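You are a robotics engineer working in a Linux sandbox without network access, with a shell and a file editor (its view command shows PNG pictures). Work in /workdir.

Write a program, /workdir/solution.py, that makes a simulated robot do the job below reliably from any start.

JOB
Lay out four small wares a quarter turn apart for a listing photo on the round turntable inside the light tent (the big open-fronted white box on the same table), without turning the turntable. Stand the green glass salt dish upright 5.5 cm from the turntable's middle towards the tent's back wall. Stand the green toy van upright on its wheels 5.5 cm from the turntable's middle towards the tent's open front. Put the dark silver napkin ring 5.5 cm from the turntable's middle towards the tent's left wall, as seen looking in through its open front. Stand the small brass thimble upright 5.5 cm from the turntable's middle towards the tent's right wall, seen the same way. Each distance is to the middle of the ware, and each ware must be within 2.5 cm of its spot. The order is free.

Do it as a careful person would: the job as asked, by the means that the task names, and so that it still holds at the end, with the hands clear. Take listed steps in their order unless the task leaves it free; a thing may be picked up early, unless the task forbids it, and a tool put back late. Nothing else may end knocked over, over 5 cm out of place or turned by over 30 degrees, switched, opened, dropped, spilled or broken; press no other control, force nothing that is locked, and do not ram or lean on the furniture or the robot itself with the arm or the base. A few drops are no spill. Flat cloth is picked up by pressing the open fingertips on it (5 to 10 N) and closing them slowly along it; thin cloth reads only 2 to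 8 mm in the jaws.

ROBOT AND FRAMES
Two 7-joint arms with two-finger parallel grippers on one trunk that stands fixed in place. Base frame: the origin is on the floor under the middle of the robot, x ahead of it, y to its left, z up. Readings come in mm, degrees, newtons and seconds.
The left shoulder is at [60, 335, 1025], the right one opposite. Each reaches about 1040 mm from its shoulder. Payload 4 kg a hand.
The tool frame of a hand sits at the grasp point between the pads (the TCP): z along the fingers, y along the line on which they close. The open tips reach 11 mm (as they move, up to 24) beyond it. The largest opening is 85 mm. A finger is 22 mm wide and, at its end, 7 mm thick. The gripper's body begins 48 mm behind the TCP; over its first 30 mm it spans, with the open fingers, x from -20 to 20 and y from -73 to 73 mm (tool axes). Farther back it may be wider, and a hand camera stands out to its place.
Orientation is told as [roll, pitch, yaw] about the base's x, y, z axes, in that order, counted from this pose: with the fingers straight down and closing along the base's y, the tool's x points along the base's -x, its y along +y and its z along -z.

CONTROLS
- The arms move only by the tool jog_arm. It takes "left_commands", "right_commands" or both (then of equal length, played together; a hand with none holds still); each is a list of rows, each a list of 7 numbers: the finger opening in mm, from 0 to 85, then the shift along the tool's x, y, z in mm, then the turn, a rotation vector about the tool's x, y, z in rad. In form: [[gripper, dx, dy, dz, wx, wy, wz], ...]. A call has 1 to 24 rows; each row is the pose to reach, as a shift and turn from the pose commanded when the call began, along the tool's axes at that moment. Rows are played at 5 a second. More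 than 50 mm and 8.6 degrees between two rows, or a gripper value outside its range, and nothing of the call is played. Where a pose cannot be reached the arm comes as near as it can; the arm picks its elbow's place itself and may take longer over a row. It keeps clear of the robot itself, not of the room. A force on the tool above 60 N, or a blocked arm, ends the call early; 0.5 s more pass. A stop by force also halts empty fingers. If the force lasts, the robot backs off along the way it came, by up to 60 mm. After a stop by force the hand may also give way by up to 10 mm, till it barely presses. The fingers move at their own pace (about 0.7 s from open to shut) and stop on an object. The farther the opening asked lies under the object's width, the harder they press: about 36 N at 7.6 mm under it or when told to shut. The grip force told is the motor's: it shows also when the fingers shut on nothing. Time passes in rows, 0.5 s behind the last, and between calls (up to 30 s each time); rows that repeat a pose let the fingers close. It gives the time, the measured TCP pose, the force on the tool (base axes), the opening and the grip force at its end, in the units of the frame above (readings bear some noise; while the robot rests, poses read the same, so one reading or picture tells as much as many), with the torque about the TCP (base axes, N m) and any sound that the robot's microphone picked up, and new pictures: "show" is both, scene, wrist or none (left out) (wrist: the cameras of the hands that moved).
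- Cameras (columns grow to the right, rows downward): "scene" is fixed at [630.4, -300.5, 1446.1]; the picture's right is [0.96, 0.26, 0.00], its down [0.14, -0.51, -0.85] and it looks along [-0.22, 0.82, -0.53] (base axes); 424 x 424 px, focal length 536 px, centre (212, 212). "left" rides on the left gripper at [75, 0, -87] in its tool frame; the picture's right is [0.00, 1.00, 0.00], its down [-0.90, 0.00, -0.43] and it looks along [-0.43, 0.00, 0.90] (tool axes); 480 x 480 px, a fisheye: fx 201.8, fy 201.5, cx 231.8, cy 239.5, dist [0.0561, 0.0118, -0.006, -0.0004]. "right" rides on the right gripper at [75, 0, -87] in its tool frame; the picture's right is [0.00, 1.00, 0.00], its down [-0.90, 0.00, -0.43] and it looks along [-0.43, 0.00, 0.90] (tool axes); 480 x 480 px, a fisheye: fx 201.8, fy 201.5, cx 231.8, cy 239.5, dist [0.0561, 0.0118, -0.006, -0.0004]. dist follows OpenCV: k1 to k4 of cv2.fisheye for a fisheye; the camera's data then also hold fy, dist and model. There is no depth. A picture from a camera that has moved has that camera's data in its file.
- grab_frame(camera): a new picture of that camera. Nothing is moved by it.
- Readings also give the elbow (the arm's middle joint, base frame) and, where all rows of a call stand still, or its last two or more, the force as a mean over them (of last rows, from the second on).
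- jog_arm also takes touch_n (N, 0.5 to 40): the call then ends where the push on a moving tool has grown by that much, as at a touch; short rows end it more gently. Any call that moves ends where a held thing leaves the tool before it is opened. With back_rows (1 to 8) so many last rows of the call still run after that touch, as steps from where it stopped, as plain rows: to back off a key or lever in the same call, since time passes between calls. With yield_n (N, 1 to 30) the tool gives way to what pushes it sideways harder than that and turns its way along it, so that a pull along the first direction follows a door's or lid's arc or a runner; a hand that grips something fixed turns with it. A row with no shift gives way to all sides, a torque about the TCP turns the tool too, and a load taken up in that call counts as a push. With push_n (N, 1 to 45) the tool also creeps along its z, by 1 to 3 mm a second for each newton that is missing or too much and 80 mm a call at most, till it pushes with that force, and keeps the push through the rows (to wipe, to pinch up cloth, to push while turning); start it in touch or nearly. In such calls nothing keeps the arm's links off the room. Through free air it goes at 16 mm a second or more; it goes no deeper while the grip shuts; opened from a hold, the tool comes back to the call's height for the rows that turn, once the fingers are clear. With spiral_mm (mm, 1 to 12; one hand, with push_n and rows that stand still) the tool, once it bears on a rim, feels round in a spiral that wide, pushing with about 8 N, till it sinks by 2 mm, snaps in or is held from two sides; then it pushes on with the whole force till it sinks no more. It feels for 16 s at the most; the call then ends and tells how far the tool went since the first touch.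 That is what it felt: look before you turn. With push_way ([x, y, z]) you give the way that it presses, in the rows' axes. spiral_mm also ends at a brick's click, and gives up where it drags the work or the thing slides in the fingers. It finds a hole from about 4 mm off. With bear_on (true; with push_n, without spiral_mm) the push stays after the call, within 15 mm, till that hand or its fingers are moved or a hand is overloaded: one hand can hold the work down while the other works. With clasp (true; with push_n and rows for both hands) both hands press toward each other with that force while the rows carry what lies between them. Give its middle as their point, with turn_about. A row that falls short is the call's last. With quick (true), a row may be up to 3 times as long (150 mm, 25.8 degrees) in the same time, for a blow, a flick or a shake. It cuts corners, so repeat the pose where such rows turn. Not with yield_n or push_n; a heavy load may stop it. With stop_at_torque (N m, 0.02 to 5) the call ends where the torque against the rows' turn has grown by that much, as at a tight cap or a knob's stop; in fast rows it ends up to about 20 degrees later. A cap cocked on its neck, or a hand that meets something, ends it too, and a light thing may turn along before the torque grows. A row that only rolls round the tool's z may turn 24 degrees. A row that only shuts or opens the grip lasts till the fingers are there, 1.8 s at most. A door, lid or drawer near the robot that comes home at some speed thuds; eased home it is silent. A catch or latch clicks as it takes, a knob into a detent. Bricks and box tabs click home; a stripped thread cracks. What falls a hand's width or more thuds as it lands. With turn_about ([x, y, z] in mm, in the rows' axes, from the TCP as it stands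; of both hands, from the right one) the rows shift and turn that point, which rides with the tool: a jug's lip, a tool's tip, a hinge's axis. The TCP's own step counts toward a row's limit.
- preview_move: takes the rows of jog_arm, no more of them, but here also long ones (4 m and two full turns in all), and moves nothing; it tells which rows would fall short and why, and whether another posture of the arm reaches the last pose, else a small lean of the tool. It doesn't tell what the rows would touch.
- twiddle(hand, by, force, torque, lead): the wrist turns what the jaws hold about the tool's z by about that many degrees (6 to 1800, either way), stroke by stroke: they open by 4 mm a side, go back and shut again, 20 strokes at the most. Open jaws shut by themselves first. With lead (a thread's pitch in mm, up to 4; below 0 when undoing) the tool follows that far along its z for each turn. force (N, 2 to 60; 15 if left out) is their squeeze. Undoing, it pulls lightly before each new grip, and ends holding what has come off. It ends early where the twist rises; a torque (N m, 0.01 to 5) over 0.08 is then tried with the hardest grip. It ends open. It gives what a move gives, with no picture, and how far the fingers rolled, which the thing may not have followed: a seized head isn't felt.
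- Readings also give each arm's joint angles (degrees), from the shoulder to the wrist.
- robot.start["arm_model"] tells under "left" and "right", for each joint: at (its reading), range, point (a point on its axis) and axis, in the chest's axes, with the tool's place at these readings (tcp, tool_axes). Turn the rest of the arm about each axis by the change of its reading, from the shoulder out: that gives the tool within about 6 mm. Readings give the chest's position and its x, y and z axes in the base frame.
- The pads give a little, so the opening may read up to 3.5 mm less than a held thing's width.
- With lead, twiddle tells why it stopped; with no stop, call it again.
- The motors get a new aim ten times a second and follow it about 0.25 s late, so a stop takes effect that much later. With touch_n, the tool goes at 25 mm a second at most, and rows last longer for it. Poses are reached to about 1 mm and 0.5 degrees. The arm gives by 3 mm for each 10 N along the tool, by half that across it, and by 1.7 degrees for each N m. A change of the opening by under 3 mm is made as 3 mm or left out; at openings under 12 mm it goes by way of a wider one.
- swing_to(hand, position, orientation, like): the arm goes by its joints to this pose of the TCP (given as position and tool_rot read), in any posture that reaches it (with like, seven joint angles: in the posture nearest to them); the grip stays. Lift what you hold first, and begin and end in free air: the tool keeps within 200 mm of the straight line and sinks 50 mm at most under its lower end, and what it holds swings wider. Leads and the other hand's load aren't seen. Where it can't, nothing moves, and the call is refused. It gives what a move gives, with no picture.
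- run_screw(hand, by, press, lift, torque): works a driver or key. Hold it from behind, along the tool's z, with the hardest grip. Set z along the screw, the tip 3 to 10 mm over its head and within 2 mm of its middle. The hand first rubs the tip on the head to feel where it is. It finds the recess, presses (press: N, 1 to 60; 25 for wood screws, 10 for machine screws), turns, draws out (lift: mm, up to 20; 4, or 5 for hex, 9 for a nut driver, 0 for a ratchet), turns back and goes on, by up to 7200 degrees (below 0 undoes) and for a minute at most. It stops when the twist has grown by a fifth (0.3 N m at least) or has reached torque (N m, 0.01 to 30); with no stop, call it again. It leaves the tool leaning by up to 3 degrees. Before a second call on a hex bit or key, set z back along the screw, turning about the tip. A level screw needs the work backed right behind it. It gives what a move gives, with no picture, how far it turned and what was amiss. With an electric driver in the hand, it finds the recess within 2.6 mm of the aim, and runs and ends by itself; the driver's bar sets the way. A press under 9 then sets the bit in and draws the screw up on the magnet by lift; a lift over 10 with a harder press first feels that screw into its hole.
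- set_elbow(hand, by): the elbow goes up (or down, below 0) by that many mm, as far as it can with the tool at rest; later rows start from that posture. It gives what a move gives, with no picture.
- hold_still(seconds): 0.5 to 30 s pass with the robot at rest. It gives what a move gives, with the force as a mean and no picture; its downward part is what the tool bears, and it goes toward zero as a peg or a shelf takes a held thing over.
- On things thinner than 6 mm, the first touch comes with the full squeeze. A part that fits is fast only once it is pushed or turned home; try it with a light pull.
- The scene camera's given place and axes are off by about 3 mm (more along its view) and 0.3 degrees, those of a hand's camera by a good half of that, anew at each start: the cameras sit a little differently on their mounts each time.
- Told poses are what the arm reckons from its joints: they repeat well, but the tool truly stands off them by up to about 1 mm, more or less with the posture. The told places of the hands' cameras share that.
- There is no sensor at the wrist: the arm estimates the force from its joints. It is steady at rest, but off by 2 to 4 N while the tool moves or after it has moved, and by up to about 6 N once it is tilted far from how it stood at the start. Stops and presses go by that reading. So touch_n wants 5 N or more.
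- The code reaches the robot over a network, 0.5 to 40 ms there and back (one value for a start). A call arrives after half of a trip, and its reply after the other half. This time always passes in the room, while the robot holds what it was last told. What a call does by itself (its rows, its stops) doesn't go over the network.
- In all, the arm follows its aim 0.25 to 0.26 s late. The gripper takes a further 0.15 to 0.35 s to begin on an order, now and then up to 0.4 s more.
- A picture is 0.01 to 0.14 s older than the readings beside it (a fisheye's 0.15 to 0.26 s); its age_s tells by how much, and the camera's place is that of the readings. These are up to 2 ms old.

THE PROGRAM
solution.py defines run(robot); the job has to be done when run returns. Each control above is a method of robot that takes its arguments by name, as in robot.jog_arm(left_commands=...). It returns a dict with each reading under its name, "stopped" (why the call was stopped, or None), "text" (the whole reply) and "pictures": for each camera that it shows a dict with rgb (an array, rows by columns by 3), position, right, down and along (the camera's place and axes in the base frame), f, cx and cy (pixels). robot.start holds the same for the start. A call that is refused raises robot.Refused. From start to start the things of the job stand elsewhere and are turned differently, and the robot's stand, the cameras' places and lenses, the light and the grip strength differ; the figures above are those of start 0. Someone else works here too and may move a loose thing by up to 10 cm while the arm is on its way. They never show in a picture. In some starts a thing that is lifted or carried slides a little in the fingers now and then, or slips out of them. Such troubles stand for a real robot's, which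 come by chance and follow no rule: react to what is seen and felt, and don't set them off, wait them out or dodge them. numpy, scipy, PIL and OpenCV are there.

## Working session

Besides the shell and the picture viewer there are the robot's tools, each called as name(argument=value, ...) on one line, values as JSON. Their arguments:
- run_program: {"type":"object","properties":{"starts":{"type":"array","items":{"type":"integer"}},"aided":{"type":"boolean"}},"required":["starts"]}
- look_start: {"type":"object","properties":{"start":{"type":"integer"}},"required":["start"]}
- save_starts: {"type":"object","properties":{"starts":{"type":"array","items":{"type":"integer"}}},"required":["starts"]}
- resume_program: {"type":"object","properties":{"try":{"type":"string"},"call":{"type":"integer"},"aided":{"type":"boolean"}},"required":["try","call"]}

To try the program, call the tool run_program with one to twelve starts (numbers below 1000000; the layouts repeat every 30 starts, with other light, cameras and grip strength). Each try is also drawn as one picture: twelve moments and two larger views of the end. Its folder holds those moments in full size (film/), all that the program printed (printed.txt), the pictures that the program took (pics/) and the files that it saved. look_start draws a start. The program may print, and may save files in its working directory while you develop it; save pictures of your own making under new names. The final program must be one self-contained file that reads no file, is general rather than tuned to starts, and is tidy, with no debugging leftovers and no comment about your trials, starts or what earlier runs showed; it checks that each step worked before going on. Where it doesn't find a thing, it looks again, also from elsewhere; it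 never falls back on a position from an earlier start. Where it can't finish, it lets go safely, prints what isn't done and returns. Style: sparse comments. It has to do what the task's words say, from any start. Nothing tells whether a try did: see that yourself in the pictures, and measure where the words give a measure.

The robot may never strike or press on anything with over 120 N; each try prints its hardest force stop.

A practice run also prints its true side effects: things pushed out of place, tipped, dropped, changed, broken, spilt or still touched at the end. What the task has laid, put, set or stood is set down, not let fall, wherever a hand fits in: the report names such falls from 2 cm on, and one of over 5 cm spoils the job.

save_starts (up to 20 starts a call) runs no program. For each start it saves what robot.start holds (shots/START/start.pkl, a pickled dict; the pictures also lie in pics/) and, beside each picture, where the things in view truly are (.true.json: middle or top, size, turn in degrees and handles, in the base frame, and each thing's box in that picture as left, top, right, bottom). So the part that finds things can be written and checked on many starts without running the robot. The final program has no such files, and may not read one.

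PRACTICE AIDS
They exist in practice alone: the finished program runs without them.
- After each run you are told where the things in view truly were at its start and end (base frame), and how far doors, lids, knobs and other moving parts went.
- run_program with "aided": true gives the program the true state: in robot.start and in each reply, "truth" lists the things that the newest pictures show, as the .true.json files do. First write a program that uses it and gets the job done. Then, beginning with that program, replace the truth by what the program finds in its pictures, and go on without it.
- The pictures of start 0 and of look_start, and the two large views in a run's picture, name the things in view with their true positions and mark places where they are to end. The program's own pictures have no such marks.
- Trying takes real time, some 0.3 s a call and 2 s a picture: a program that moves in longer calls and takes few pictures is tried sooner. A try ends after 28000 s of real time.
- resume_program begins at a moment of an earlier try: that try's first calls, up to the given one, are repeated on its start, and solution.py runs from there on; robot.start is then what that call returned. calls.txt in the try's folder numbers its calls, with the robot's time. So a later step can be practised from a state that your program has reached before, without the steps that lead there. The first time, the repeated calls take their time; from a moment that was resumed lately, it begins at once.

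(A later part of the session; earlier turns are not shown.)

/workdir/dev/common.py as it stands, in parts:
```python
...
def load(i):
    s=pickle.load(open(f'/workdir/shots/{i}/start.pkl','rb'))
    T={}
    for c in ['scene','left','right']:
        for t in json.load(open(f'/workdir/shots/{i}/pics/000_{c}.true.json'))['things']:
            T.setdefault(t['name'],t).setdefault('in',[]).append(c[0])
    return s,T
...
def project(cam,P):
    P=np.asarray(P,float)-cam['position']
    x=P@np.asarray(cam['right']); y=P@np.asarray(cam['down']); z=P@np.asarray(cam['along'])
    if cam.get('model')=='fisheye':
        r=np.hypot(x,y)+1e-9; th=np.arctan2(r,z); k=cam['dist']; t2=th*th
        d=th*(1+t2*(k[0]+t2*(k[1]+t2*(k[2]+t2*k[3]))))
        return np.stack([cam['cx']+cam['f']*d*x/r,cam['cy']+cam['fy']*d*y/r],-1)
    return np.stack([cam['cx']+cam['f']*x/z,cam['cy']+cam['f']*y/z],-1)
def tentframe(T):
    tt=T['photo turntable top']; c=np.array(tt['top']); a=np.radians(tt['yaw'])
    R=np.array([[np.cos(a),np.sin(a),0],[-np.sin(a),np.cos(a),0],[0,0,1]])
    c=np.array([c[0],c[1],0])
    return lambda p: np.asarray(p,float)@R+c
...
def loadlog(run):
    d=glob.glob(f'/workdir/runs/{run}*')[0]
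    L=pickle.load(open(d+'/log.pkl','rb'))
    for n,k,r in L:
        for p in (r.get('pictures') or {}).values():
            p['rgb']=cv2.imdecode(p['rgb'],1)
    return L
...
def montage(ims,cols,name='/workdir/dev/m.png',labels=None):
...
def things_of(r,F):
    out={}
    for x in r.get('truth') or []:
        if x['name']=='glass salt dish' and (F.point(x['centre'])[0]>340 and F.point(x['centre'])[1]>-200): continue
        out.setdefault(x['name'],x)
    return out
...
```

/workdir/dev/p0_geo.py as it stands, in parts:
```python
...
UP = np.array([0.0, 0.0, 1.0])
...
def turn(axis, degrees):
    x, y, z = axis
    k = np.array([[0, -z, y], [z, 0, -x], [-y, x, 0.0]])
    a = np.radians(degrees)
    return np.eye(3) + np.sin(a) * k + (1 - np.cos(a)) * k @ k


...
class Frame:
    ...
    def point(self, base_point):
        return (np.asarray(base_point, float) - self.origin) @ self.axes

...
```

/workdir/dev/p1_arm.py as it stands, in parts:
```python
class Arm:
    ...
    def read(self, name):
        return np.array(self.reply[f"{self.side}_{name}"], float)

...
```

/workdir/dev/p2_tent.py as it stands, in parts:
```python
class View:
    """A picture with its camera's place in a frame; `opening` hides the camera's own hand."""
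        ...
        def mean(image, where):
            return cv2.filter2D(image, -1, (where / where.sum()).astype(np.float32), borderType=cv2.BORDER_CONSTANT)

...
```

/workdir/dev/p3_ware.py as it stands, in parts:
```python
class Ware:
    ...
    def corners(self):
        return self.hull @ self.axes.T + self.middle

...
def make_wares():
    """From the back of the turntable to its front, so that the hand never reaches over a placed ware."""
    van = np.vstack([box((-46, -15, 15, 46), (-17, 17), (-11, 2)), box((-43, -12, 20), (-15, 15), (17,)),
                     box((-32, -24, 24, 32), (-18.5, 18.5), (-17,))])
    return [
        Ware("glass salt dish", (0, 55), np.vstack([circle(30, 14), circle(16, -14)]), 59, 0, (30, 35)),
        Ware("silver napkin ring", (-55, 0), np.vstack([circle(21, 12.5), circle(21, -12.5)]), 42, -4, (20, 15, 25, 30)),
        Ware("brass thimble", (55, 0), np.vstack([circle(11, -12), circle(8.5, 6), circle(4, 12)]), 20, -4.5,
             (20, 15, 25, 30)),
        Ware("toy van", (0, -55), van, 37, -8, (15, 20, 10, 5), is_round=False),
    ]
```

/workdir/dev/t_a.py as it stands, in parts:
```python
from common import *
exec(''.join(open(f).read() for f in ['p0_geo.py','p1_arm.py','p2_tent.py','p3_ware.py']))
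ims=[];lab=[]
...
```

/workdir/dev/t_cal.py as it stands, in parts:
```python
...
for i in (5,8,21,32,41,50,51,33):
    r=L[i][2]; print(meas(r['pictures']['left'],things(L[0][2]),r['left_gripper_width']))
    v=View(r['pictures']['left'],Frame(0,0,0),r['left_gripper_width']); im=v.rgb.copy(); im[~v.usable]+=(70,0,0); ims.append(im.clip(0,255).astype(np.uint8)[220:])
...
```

View /workdir/dev/m.png

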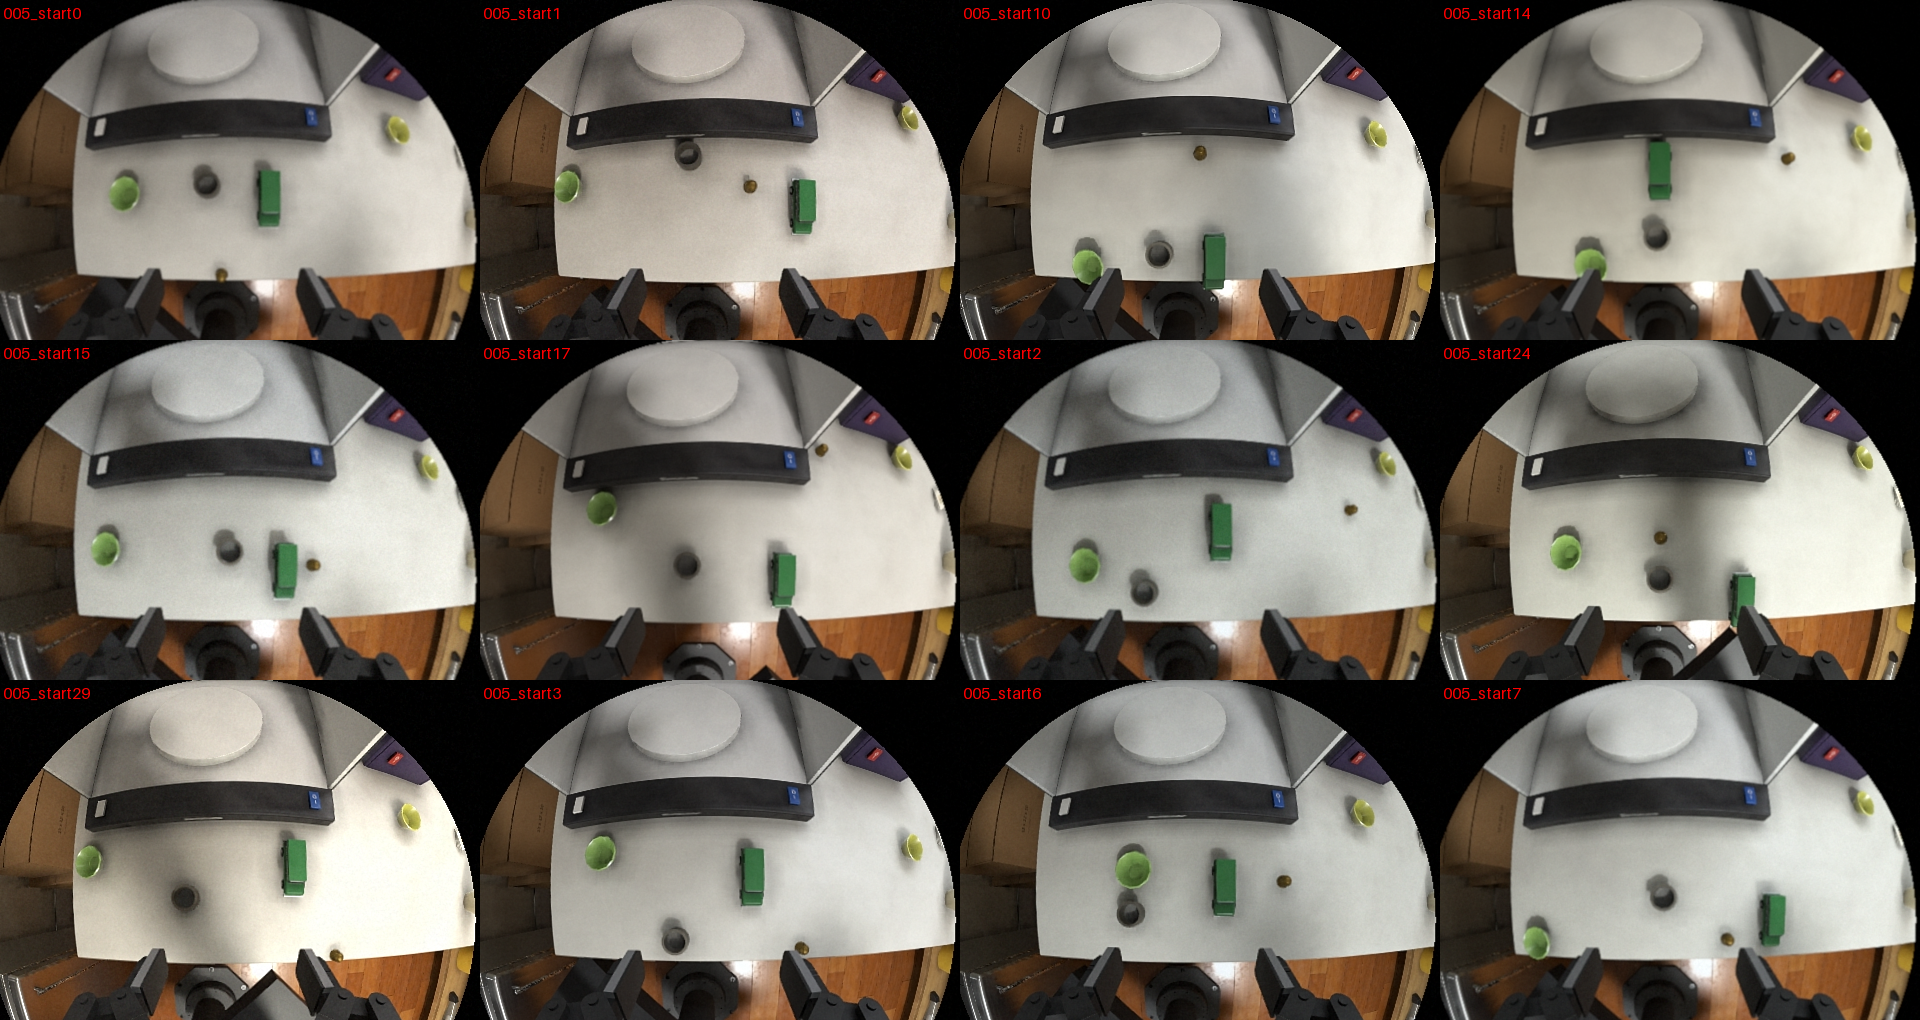

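```bash
cd /workdir/dev; cat > data.py <<'E'
from common import *
def samples(pattern, Frame):
    """yield (tag, picture, frame, opening, truth, held) for each wrist picture"""
    for d in sorted(glob.glob(f'/workdir/runs/{pattern}')):
        L=pickle.load(open(d+'/log.pkl','rb'))
        st=int(d.split('start')[-1]); T0=load(st%30)[1]
        tt=T0['photo turntable top']; side='left' if tt['top'][1]>0 else 'right'
        F=Frame(*tt['top'][:2],tt['yaw']); w=85; g=0
        for i,(n,k,r) in enumerate(L):
            if side+'_gripper_width' in r: w=r[side+'_gripper_width']; g=r[side+'_grip_force']
            p=(r.get('pictures') or {}).get(side)
            if p is None or i==0: continue
            p=dict(p); p['rgb']=cv2.imdecode(p['rgb'],1)
            yield f"{os.path.basename(d).replace('_start','/')}:{i}",p,F,min(w,85),r,g>5
E
cat > t_col.py <<'E'
from data import *
exec(''.join(open(f).read() for f in ['p0_geo.py','p1_arm.py','p2_tent.py','p3_ware.py']))
W={w.name:w for w in make_wares()}
S={}
for tag,p,F,w,r,held in samples('005*',Frame):
    if held: continue
    v=View(p,F,w)
    rgb=cv2.GaussianBlur(v.rgb,(0,0),0.8)
    br=rgb.min(2); m=v.usable&(br>np.percentile(br[v.usable],70))
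    wb=np.median(rgb[m]/rgb[m].mean(1,keepdims=True),0); rgb=rgb/wb
    lg=np.log(rgb+8); a=lg[...,0]-lg[...,1]; b=lg[...,2]-lg[...,1]
    S.setdefault('white',[]).append(np.c_[a[m],b[m],rgb[m].mean(1)][::200])
    dk=v.usable&(rgb.mean(2)<45)&(abs(a)<.3)
    for t in r['truth']:
        if t['name'] not in W: continue
        ww=W[t['name']]; ww.middle=F.point(t['centre']); ww.axes=F.axes.T@turn(UP,t['yaw'])
        nm=t['name'] if not(ww.middle[0]>340 and 'dish' in t['name']) else 'yellow'
        if nm=='glass salt dish' and tag.split(':')[0] in ('005/0','005/6','005/10','005/14','005/29') and ww.middle[2]>850: continue
        mk=np.zeros((480,480),np.uint8); cv2.fillConvexPoly(mk,cv2.convexHull(v.project(ww.corners()).astype(np.int32)),1)
        mk=(cv2.erode(mk,np.ones((5,5),np.uint8))>0)&v.usable
        S.setdefault(nm,[]).append(np.c_[a[mk],b[mk],rgb[mk].mean(1)][::3])
im=np.zeros((900,900,3))
cols={'white':(1,1,1),'glass salt dish':(0,1,0),'toy van':(0,.4,1),'brass thimble':(1,0,0),'yellow':(1,1,0),'silver napkin ring':(1,0,1)}
for n,v in S.items():
    v=np.vstack(v); print(n,len(v),np.percentile(v,[2,10,50,90,98],axis=0).round(2).T.tolist())
    H=np.histogram2d(v[:,1],v[:,0],bins=180,range=[[-1.5,.3],[-1.2,.6]])[0]; H=np.log1p(H/H.max()*100)/4.6
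    im+=cv2.resize(H,(900,900),interpolation=0)[...,None]*cols[n]
im=(im.clip(0,1)*255).astype(np.uint8)
for k in np.arange(-1.4,.6,.2):
    cv2.putText(im,f'{k:.1f}',(int((k+1.2)*500),15),0,.4,(255,255,255)); cv2.putText(im,f'{k:.1f}',(0,int((k+1.5)*500)),0,.4,(255,255,255))
montage([im],1)
E
python3 t_col.py
```

```text
white 38150 [[-0.01, -0.01, 0.0, 0.01, 0.02], [-0.03, -0.01, -0.0, 0.01, 0.03], [131.82, 157.08, 190.11, 231.05, 248.25]]
glass salt dish 70214 [[-0.31, -0.28, -0.23, -0.16, -0.06], [-0.78, -0.7, -0.57, -0.38, -0.14], [24.81, 36.44, 70.48, 118.05, 147.91]]
silver napkin ring 41378 [[-0.02, -0.0, 0.03, 0.05, 0.07], [-0.15, -0.11, -0.06, -0.01, 0.01], [9.76, 16.83, 43.13, 85.98, 117.2]]
brass thimble 7655 [[0.05, 0.13, 0.19, 0.21, 0.22], [-0.72, -0.68, -0.58, -0.3, -0.09], [32.56, 44.05, 58.74, 87.87, 119.45]]
toy van 99109 [[-0.68, -0.64, -0.52, -0.13, -0.01], [-0.51, -0.48, -0.4, -0.11, -0.02], [26.59, 38.67, 64.93, 95.99, 145.3]]
yellow 15743 [[-0.02, -0.02, -0.01, 0.0, 0.01], [-0.8, -0.76, -0.7, -0.44, -0.01], [80.64, 94.82, 117.32, 146.26, 172.33]]
```

View /workdir/dev/m.png

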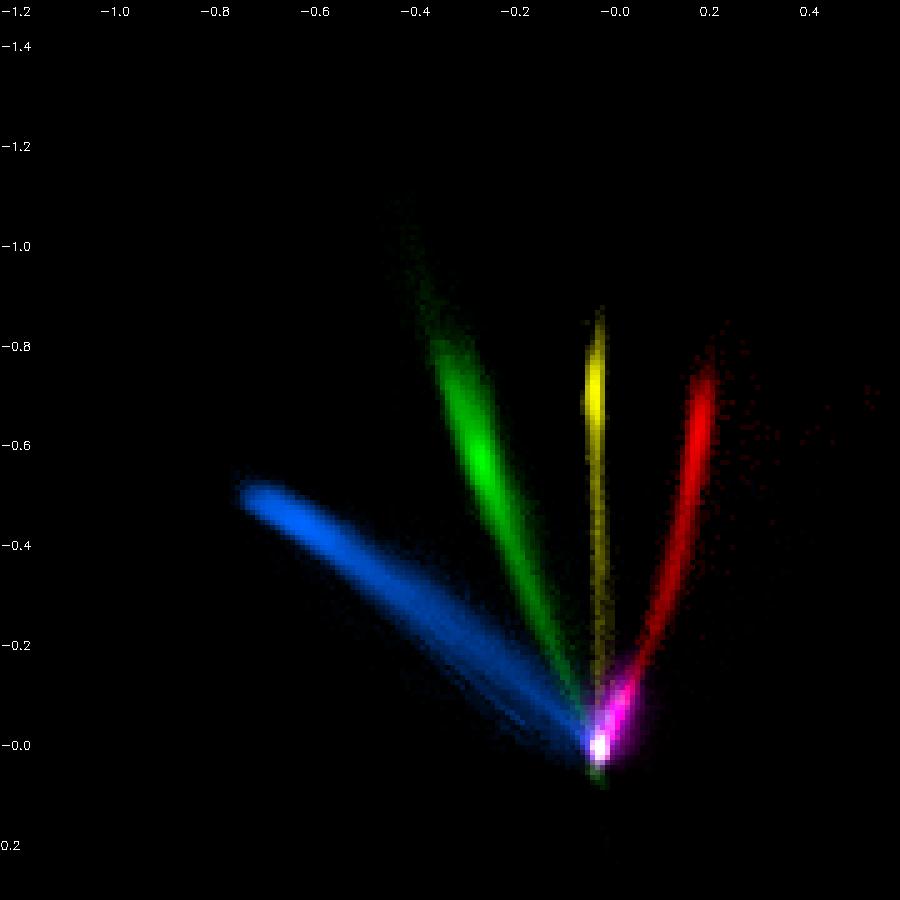

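```bash
cd /workdir/dev; cat > t_b.py <<'E'
from data import *
exec(''.join(open(f).read() for f in ['p0_geo.py','p1_arm.py','p2_tent.py','p3_ware.py']))
rows={}
for tag,p,F,w,r,held in samples('005*',Frame):
    if held: continue
    v=View(p,F,w); T=things_of(r,F)
    if 'silver napkin ring' not in T: continue
    c=F.point(T['silver napkin ring']['centre']); q=v.project(c)
    if abs(q[0]-232)<15 and 180<q[1]<300 and v.eye[2]-c[2]<220 or (c[2]>850 and 1050<v.eye[2]<1100 and v.eye[1]>-150):
        im=cv2.getRectSubPix(p['rgb'],(90,90),tuple(map(float,q)))
        rows.setdefault(tag.split(':')[0],[]).append(cv2.resize((255*(im/255.)**.7).astype(np.uint8),(160,160),interpolation=cv2.INTER_CUBIC))
ims=[]
for k,v in rows.items(): ims+= (v+[v[0]*0]*4)[:4]
montage(ims,12)
E
python3 t_b.py
```

```text
(no output)
```

View /workdir/dev/m.png

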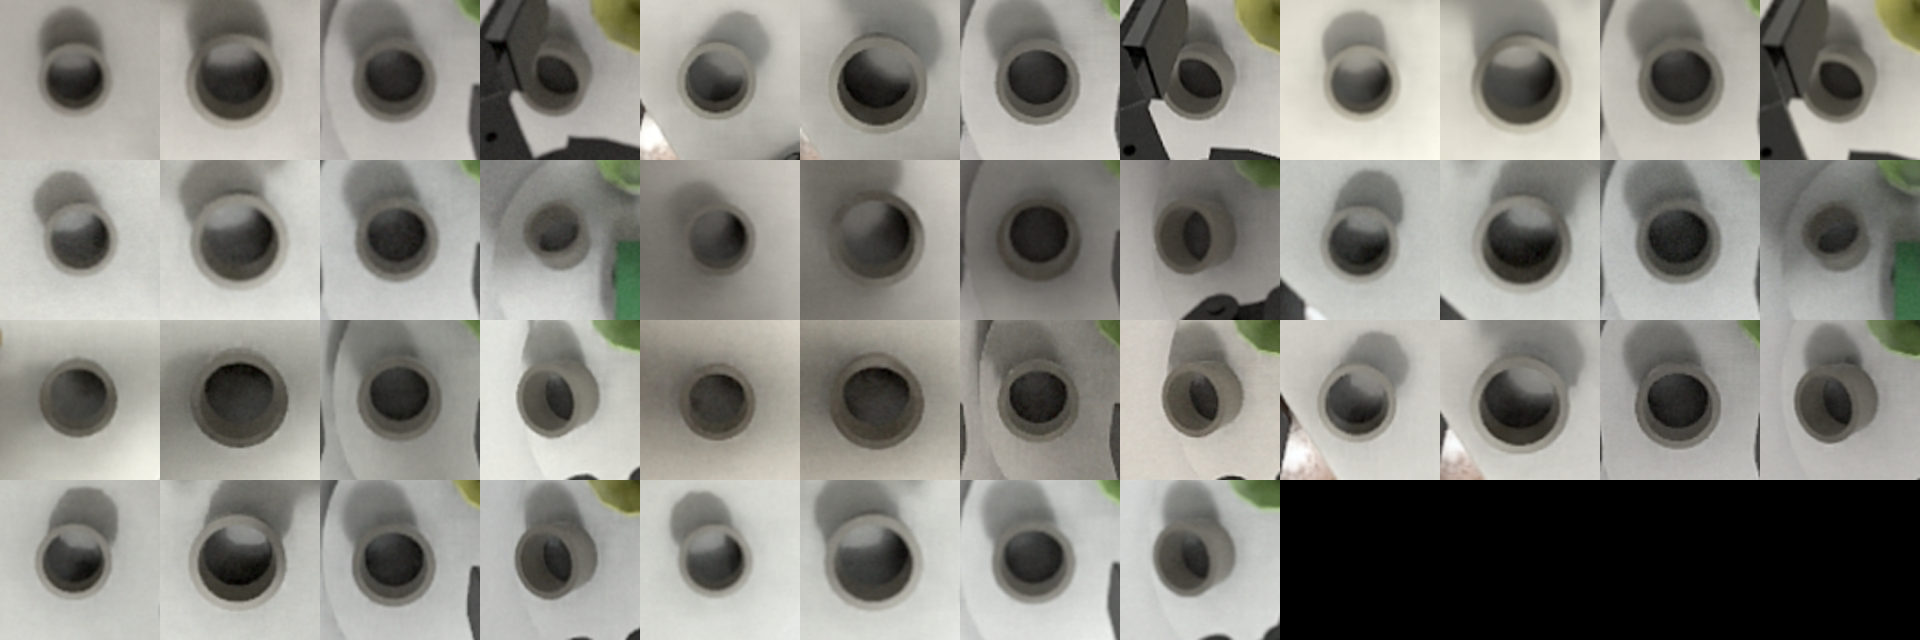

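```bash
cd /workdir; ls; ls dev runs; cat dev/p0_geo.py dev/p1_arm.py
```

```text
dev
pics
runs
shots
solution.py
start0
dev:
common.py
data.py
explore.py
kin.py
logger.py
m.png
m2.png
m2.py
m_left0.png
m_left1.png
m_scene0.png
m_scene1.png
motion.py
ov.py
p0_geo.py
p1_arm.py
p2_tent.py
p3_ware.py
p5_plan.py
p6_job_aided.py
summ.py
t_a.py
t_b.py
t_cal.py
t_col.py
t_ik.py
t_plan.py
t_tent.py
vis_tent.py

runs:
003_start1
005_start0
005_start1
005_start10
005_start14
005_start15
005_start17
005_start2
005_start24
005_start29
005_start3
005_start6
005_start7
"""Lays out four wares a quarter turn apart on the turntable of a light tent.

Work frame (mm): origin on the floor under the turntable's middle, x towards the tent's right wall,
y towards its back wall, z up. A pose of the hand is (x, y, z, heading, lean), angles in degrees.
"""
import cv2
import numpy as np
from scipy import ndimage, optimize
from scipy.spatial.transform import Rotation

TABLE, SILL, DECK = 800.0, 830.0, 852.0
DECK_RADIUS = 100.0
PORCH = -235.0
LOW_BOXES = np.array([
    [[-268, -435, 760], [1200, 200, TABLE]],
    [[-220, -190, TABLE], [220, 173, SILL]],
    [[-193, -177, SILL], [-167, -143, 841]],
    [[167, -177, SILL], [193, -143, 841]],
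    [[310, -50, TABLE], [700, 150, 930]],
], float)
WALLS = np.array([
    [[-221, -134, SILL], [-209, 173, 1217]],
    [[209, -134, SILL], [221, 173, 1217]],
    [[-221, 160, SILL], [221, 173, 1217]],
    [[-221, -14, 1205], [221, 173, 1230]],
], float)
UP = np.array([0.0, 0.0, 1.0])
FINGERS_DOWN = np.diag([-1.0, 1.0, -1.0])
HAND_EYE = np.array([75.0, 0.0, -87.0])
HAND_EYE_AXES = np.array([[0, 1, 0], [-0.903, 0, -0.43], [-0.43, 0, 0.903]])


class Stuck(Exception):
    pass


def turn(axis, degrees):
    x, y, z = axis
    k = np.array([[0, -z, y], [z, 0, -x], [-y, x, 0.0]])
    a = np.radians(degrees)
    return np.eye(3) + np.sin(a) * k + (1 - np.cos(a)) * k @ k


def wrap(degrees, period=360.0):
    return (degrees + period / 2) % period - period / 2


def bearing(vector):
    return np.degrees(np.arctan2(vector[1], vector[0]))


def box(xs, ys, zs):
    return np.array([(x, y, z) for x in xs for y in ys for z in zs], float)


def grid(xs, ys, z):
    x, y = np.meshgrid(xs, ys)
    return np.stack([x, y, np.full(x.shape, float(z))], -1)


def circle(radius, z, count=24):
    a = np.linspace(0, 2 * np.pi, count, endpoint=False)
    return np.c_[radius * np.cos(a), radius * np.sin(a), np.full(count, z)]


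def outside(beyond):
    """Signed distance to a solid, from how far a point lies beyond each pair of its faces."""
    return np.linalg.norm(np.maximum(beyond, 0), axis=-1) + np.minimum(beyond.max(-1), 0)


def box_gap(points, boxes):
    points = points[..., None, :]
    return outside(np.maximum(boxes[:, 0] - points, points - boxes[:, 1])).min(-1)


def furniture_gap(points):
    deck = outside(np.stack([np.hypot(points[..., 0], points[..., 1]) - DECK_RADIUS, points[..., 2] - DECK], -1))
    return np.minimum(box_gap(points, LOW_BOXES), deck)


def level(points):
    """Height of the surface under each point."""
    x, y = points[..., 0], points[..., 1]
    return np.select([np.hypot(x, y) < DECK_RADIUS, (abs(x) < 220) & (y > -190)], [DECK, SILL], TABLE)


class Frame:
    def __init__(self, x=0.0, y=0.0, yaw=0.0):
        self.origin = np.array([x, y, 0.0])
        self.axes = turn(UP, yaw)

    def point(self, base_point):
        return (np.asarray(base_point, float) - self.origin) @ self.axes

    def vector(self, base_vector):
        return np.asarray(base_vector, float) @ self.axes


def tool_axes(heading, lean):
    """The camera's side of the hand faces `heading`, and the fingers point that way by `lean`."""
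    return turn(UP, heading + 180) @ turn((0, 1, 0), lean) @ FINGERS_DOWN


def finger_reach(opening):
    return np.sqrt(57.15 ** 2 - (opening / 2 - 4.9) ** 2) - 32.5


def hand_spheres(opening):
    """(x, y, z, radius) in the tool's frame."""
    tip, half = finger_reach(opening), opening / 2
    spheres = [(0, 0, -70, 26), (0, 0, -135, 44), (80, 0, -97, 24), (55, 0, -112, 18), (-42, 0, -98, 32)]
    spheres += [(0, 0, z, 44) for z in (-170, -205, -240, -275)] + [(0, 0, -310, 50)]
    for s in (-1, 1):
        spheres += [(x, s * (half + 3.5), tip - z, 4) for x in (-7.5, 0, 7.5) for z in (3.5, 12, 20, 28)]
        spheres += [(x, s * (half + 9), tip - 38, 9) for x in (-6, 6)]
        spheres += [(x, s * (half + 20), tip - 48, 11) for x in (-7, 7)]
        spheres += [(0, s * (half / 2 + 38), tip / 2 - 60, 17), (0, s * (half / 5 + 50), -82, 19),
                    (0, s * 12, -100, 38), (62, s * 25, -155, 28)]
    return np.array(spheres, float)


def hand_outline(opening):
    """Convex pieces that cover the fingers in the hand's own picture."""
    tip, half = finger_reach(opening), opening / 2
    parts = []
    for s in (-1, 1):
        knuckle = box((-19, 19), (s * half, s * (half + 26)), (tip - 50, tip - 43))
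        parts += [box((-11, 11), (s * half, s * (half + 8)), (tip - 38, tip)),
                  np.vstack([knuckle, box((-8, 8), (s * (half + 4), s * (half + 15)), (tip - 20,))]),
                  np.vstack([knuckle, box((-19, 19), (s * 6, s * 70), (-85,))])]
    return parts


def placed(spheres, poses):
    """The spheres' middles at each pose."""
    return np.array([spheres[:, :3] @ tool_axes(*pose[3:]).T + pose[:3] for pose in poses])


def raised(pose, by):
    return pose + (0, 0, by, 0, 0)


def steps(start, stops, pace=40.0):
    poses = []
    for stop in stops:
        change = stop - start
        count = int(np.ceil(max(np.linalg.norm(change[:3]) / pace, np.linalg.norm(change[3:]) / 7.5) - 1e-6))
        poses += [start + change * i / count for i in range(1, count + 1)]
        start = stop
    return np.array(poses or [start])


class Arm:
    def __init__(self, robot, side, frame):
        self.robot, self.side, self.frame = robot, side, frame
        self.model = {key: np.array(value) for key, value in robot.start["arm_model"][side].items()}
        self.reply = robot.start
        self.opening = 85.0
        self.aim = self.measured()

    def read(self, name):
        return np.array(self.reply[f"{self.side}_{name}"], float)

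    def measured(self):
        return self.read("position"), Rotation.from_euler("xyz", self.read("tool_rot"), True).as_matrix() @ FINGERS_DOWN

    def pose(self):
        axes = self.frame.axes.T @ self.aim[1]
        return np.array([*self.frame.point(self.aim[0]), bearing(axes[:, 1]) + 90, bearing((-axes[2, 2], axes[2, 0]))])

    def in_base(self, pose):
        return self.frame.origin + self.frame.axes @ pose[:3], self.frame.axes @ tool_axes(*pose[3:])

    def rows(self, poses):
        point, axes = self.aim
        return [[float(self.opening), *((to - point) @ axes).tolist(),
                 *Rotation.from_matrix(axes.T @ to_axes).as_rotvec().tolist()]
                for to, to_axes in map(self.in_base, poses)]

    def move(self, poses, **options):
        """Plays the poses; False if the arm was stopped or fell short."""
        for part in np.array_split(poses, -(-len(poses) // 22)):
            self.reply = self.robot.jog_arm(**{f"{self.side}_commands": self.rows(part)}, show="none", **options)
            self.aim = self.in_base(part[-1])
            point, axes = self.measured()
            askew = Rotation.from_matrix(axes.T @ self.aim[1]).magnitude()
            if self.reply["stopped"] or np.linalg.norm(point - self.aim[0]) > 6 or askew > 0.05:
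                self.aim = point, axes
                return False
        return True

    def go(self, *stops, pace=40.0, **options):
        start = self.pose()
        start[3] = stops[0][3] + wrap(start[3] - stops[0][3])
        return self.move(steps(start, stops, pace), **options)

    def set_fingers(self, opening):
        self.opening = float(np.clip(opening, 0, 85))
        self.move(np.array([self.pose()] * 3))
        return float(self.read("gripper_width"))

    def links(self, joints):
        """Points on the joints' axes, those axes, and the tool's place and axes."""
        spin, shift = self.frame.axes.T, self.frame.point(self.reply["chest position"])
        points, axes = [], []
        for point, axis, change in zip(self.model["point"], self.model["axis"], joints - self.model["at"]):
            points.append(spin @ point + shift)
            axes.append(spin @ axis)
            step = turn(axis, change)
            shift = shift + spin @ (point - step @ point)
            spin = spin @ step
        return np.array(points), np.array(axes), spin @ self.model["tcp"] + shift, spin @ self.model["tool_axes"].T

    def limbs(self, joints):
        """Middles of spheres of 50 mm that cover the arm from the shoulder to the wrist."""
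        points, axes, _, _ = self.links(joints)
        return np.vstack([np.linspace(points[1], points[3], 8), np.linspace(points[3], points[5], 8),
                          points[5] + np.outer((-28, 28), axes[5])])

    def follow(self, joints, poses):
        """The joint angles that the arm goes through along the poses, or None if it can't follow them."""
        track = []
        for pose in poses:
            wanted = tool_axes(*pose[3:])
            for _ in range(8):
                points, axes, point, tool = self.links(joints)
                error = np.r_[(pose[:3] - point) / 300, Rotation.from_matrix(wanted @ tool.T).as_rotvec()]
                if np.linalg.norm(error) < 0.01:
                    break
                slope = np.vstack([np.cross(axes, point - points).T / 300, axes.T])
                joints = joints + np.degrees(slope.T @ np.linalg.solve(slope @ slope.T + 1e-3 * np.eye(6), error))
            else:
                return None
            if (joints < self.model["range"][:, 0] + 2).any() or (joints > self.model["range"][:, 1] - 2).any():
                return None
            track.append(joints)
        return np.array(track)
```

```bash
cd /workdir; cat dev/p2_tent.py dev/p3_ware.py
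```

```text
class View:
    """A picture with its camera's place in a frame; `opening` hides the camera's own hand."""

    def __init__(self, picture, frame, opening=None):
        self.lens = picture
        self.rgb = np.asarray(picture["rgb"], np.float32)
        self.eye = frame.point(picture["position"])
        self.axes = frame.vector([picture["right"], picture["down"], picture["along"]])
        self.focal = np.array([picture["f"], picture.get("fy") or picture["f"]])
        self.middle = np.array([picture["cx"], picture["cy"]])
        self.fisheye = picture.get("model") == "fisheye"
        self.light = np.log(cv2.GaussianBlur(self.rgb.mean(2), (0, 0), 0.7) + 12)
        self.usable = np.ones(self.light.shape, bool)
        if self.fisheye:
            self.usable = ~self.blind(opening)

    def blind(self, opening):
        rows, columns = (np.indices(self.light.shape) - self.middle[::-1, None, None]) / self.focal[0]
        mask = ((np.hypot(rows, columns) > 1.18) | (rows > 0.58)).astype(np.uint8)
        for part in hand_outline(opening):
            hull = cv2.convexHull(self.pixels((part - HAND_EYE) @ HAND_EYE_AXES.T).astype(np.int32))
            cv2.fillConvexPoly(mask, hull, 1)
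        return cv2.dilate(mask, np.ones((5, 5), np.uint8)) > 0

    def bend(self, angle):
        square = angle ** 2
        return angle * (1 + square * np.polyval(np.asarray(self.lens["dist"])[::-1], square))

    def pixels(self, local):
        if not self.fisheye:
            return self.middle + self.focal * local[..., :2] / np.maximum(local[..., 2:], 1.0)
        off_axis = np.hypot(local[..., :1], local[..., 1:2]) + 1e-9
        angle = np.minimum(np.arctan2(off_axis, local[..., 2:]), 1.6)
        return self.middle + self.focal * local[..., :2] * self.bend(angle) / off_axis

    def project(self, points):
        return self.pixels((points - self.eye) @ self.axes.T)

    def rays(self, pixels):
        flat = (pixels - self.middle) / self.focal
        radius = np.linalg.norm(flat, axis=-1, keepdims=True) + 1e-9
        angles = np.linspace(0, 1.5, 300)
        angle = np.interp(radius, self.bend(angles), angles) if self.fisheye else np.arctan(radius)
        return np.concatenate([flat / radius * np.sin(angle), np.cos(angle)], -1) @ self.axes

    def on_level(self, pixels, height):
        rays = self.rays(np.asarray(pixels, float))
        return self.eye + rays * (height - self.eye[2]) / np.minimum(rays[..., 2:], -1e-3)

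    def sample(self, image, pixels):
        """The image at these pixels, and nan where the picture shows nothing of use."""
        at = [pixels[..., 1], pixels[..., 0]]
        seen = ndimage.map_coordinates(self.usable, at, order=0, cval=0)
        return np.where(seen, ndimage.map_coordinates(image, at, order=1), np.nan)


def guess_tent(views):
    """The black sill, between two light strips and with a blue switch at its right end."""
    cell = 6.0
    plane = grid(np.arange(0, 1100, cell), np.arange(-1100, 1100, cell), SILL)
    local = grid(np.arange(-40, 41) * cell, np.arange(-40, 41) * cell, 0)
    maps = []
    for view in views:
        pixels = view.project(plane)
        light = view.sample(view.light, pixels)
        blue = view.sample(np.log((view.rgb[..., 2] + 12) / (view.rgb[..., 0] + 12)), pixels)
        middle = np.log(np.percentile(view.rgb.mean(2)[view.usable], 85) + 12) - 0.85
        maps.append(np.nan_to_num([np.clip((light - middle) / 0.3, -1, 1), np.clip(blue / 0.6 - 0.3, 0, 1)]))
    light, blue = np.sum(maps, 0).astype(np.float32)
    best = (-np.inf, None)
    for yaw in range(0, 360, 3):
        x, y, _ = np.moveaxis(local @ turn(UP, yaw), -1, 0)

        def mean(image, where):
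            return cv2.filter2D(image, -1, (where / where.sum()).astype(np.float32), borderType=cv2.BORDER_CONSTANT)

        along = abs(x) < 200
        sill = mean(light, (abs(x) < 215) & (abs(y) < 22) & (abs(abs(x) - 180) > 18))
        behind, before = mean(light, along & (abs(y - 50) < 16)), mean(light, along & (abs(y + 80) < 16))
        switch = mean(blue, (abs(x - 180) < 12) & (abs(y - 2) < 14))
        score = np.minimum(behind, before) + behind / 2 - 1.5 * sill + 1.5 * switch
        row, column = np.unravel_index(score.argmax(), score.shape)
        if score[row, column] > best[0]:
            best = score[row, column], (*(plane[row, column] + turn(UP, yaw) @ (0, 160, 0))[:2], yaw)
    return np.array(best[1])


def sill_edges(eye):
    """Points on the sill's outline as seen from `eye`, and the way from dark to light at each."""
    across = np.linspace(-200, 200, 41)
    front = TABLE if eye[1] < -190 else SILL
    points = [(x, -131, SILL) for x in across] + [(x, -189.5, front) for x in across]
    ways = [(0, 1, 0)] * 41 + [(0, -1, 0)] * 41
    for s in (-1, 1):
        points += [(s * 219, y, TABLE if s * eye[0] > 220 else SILL) for y in np.linspace(-184, -146, 10)]
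        ways += [(s, 0, 0)] * 10
    return np.array(points, float), np.array(ways, float)


def fit_tent(views, tent):
    """Fits (x, y, yaw) to the sill's edges; also gives the share of the outline that agrees."""
    for reach in (24.0, 10.0, 5.0, 5.0):
        frame = Frame(*tent)
        offsets = np.linspace(-reach, reach, 41)
        slopes, shifts, weights = [], [], []
        for view in views:
            eye = frame.point(view.eye)
            points, ways = sill_edges(eye)
            lines = (points[:, None] + ways[:, None] * offsets[:, None]) @ frame.axes.T + frame.origin
            profile = np.exp(view.sample(view.light, view.project(lines)))
            seen = np.isfinite(profile).all(1)
            profile, points, ways = profile[seen], points[seen], ways[seen]
            rise = profile[:, 4:] - profile[:, :-4]
            clear = profile[:, -8:].mean(1) > 1.35 * profile[:, :8].mean(1)
            slopes.append(np.c_[ways[:, :2], np.cross(points, ways)[:, 2] * np.pi / 180])
            shifts.append(offsets[2:-2][rise.argmax(1)])
            weights.append(clear * view.focal[0] / np.linalg.norm(points - eye, axis=1) / (1 if view.fisheye else 3))
        slopes, shifts, weights = np.vstack(slopes), np.concatenate(shifts), np.concatenate(weights)
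        if (weights > 0).sum() < 20:
            return tent, 0.0
        change = optimize.least_squares(lambda c: np.r_[weights * (slopes @ c - shifts), 0.01 * c], np.zeros(3),
                                        loss="cauchy", f_scale=reach / 12).x
        tent = np.array([*(frame.origin + frame.axes[:, :2] @ change[:2])[:2], tent[2] + change[2]])
    return tent, float(np.mean((weights > 0) & (abs(slopes @ change - shifts) < 3)))


class Ware:
    """A ware's shape about its own middle, how it is gripped, its spot, and where it was last seen."""

    def __init__(self, name, spot, hull, width, tip_height, leans, is_round=True):
        self.name, self.spot, self.hull = name, np.array(spot, float), hull
        self.width, self.tip_height, self.leans, self.is_round = width, tip_height, leans, is_round
        self.half = abs(hull).max(0)
        self.middle, self.axes = None, np.eye(3)

    def corners(self):
        return self.hull @ self.axes.T + self.middle

    def tilt(self):
        return np.degrees(np.arccos(np.clip(self.axes[2, 2], -1, 1)))

    def gap(self, points):
        local = (points - self.middle) @ self.axes
        if not self.is_round:
            return outside(abs(local) - self.half)
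        return outside(np.stack([np.hypot(local[..., 0], local[..., 1]), abs(local[..., 2])], -1) - self.half[1:])

    def miss(self):
        return np.inf if self.middle is None else np.linalg.norm(self.middle[:2] - self.spot)

    def in_place(self, within):
        return self.miss() < within and self.tilt() < 10


def make_wares():
    """From the back of the turntable to its front, so that the hand never reaches over a placed ware."""
    van = np.vstack([box((-46, -15, 15, 46), (-17, 17), (-11, 2)), box((-43, -12, 20), (-15, 15), (17,)),
                     box((-32, -24, 24, 32), (-18.5, 18.5), (-17,))])
    return [
        Ware("glass salt dish", (0, 55), np.vstack([circle(30, 14), circle(16, -14)]), 59, 0, (30, 35)),
        Ware("silver napkin ring", (-55, 0), np.vstack([circle(21, 12.5), circle(21, -12.5)]), 42, -4, (20, 15, 25, 30)),
        Ware("brass thimble", (55, 0), np.vstack([circle(11, -12), circle(8.5, 6), circle(4, 12)]), 20, -4.5,
             (20, 15, 25, 30)),
        Ware("toy van", (0, -55), van, 37, -8, (15, 20, 10, 5), is_round=False),
    ]
```

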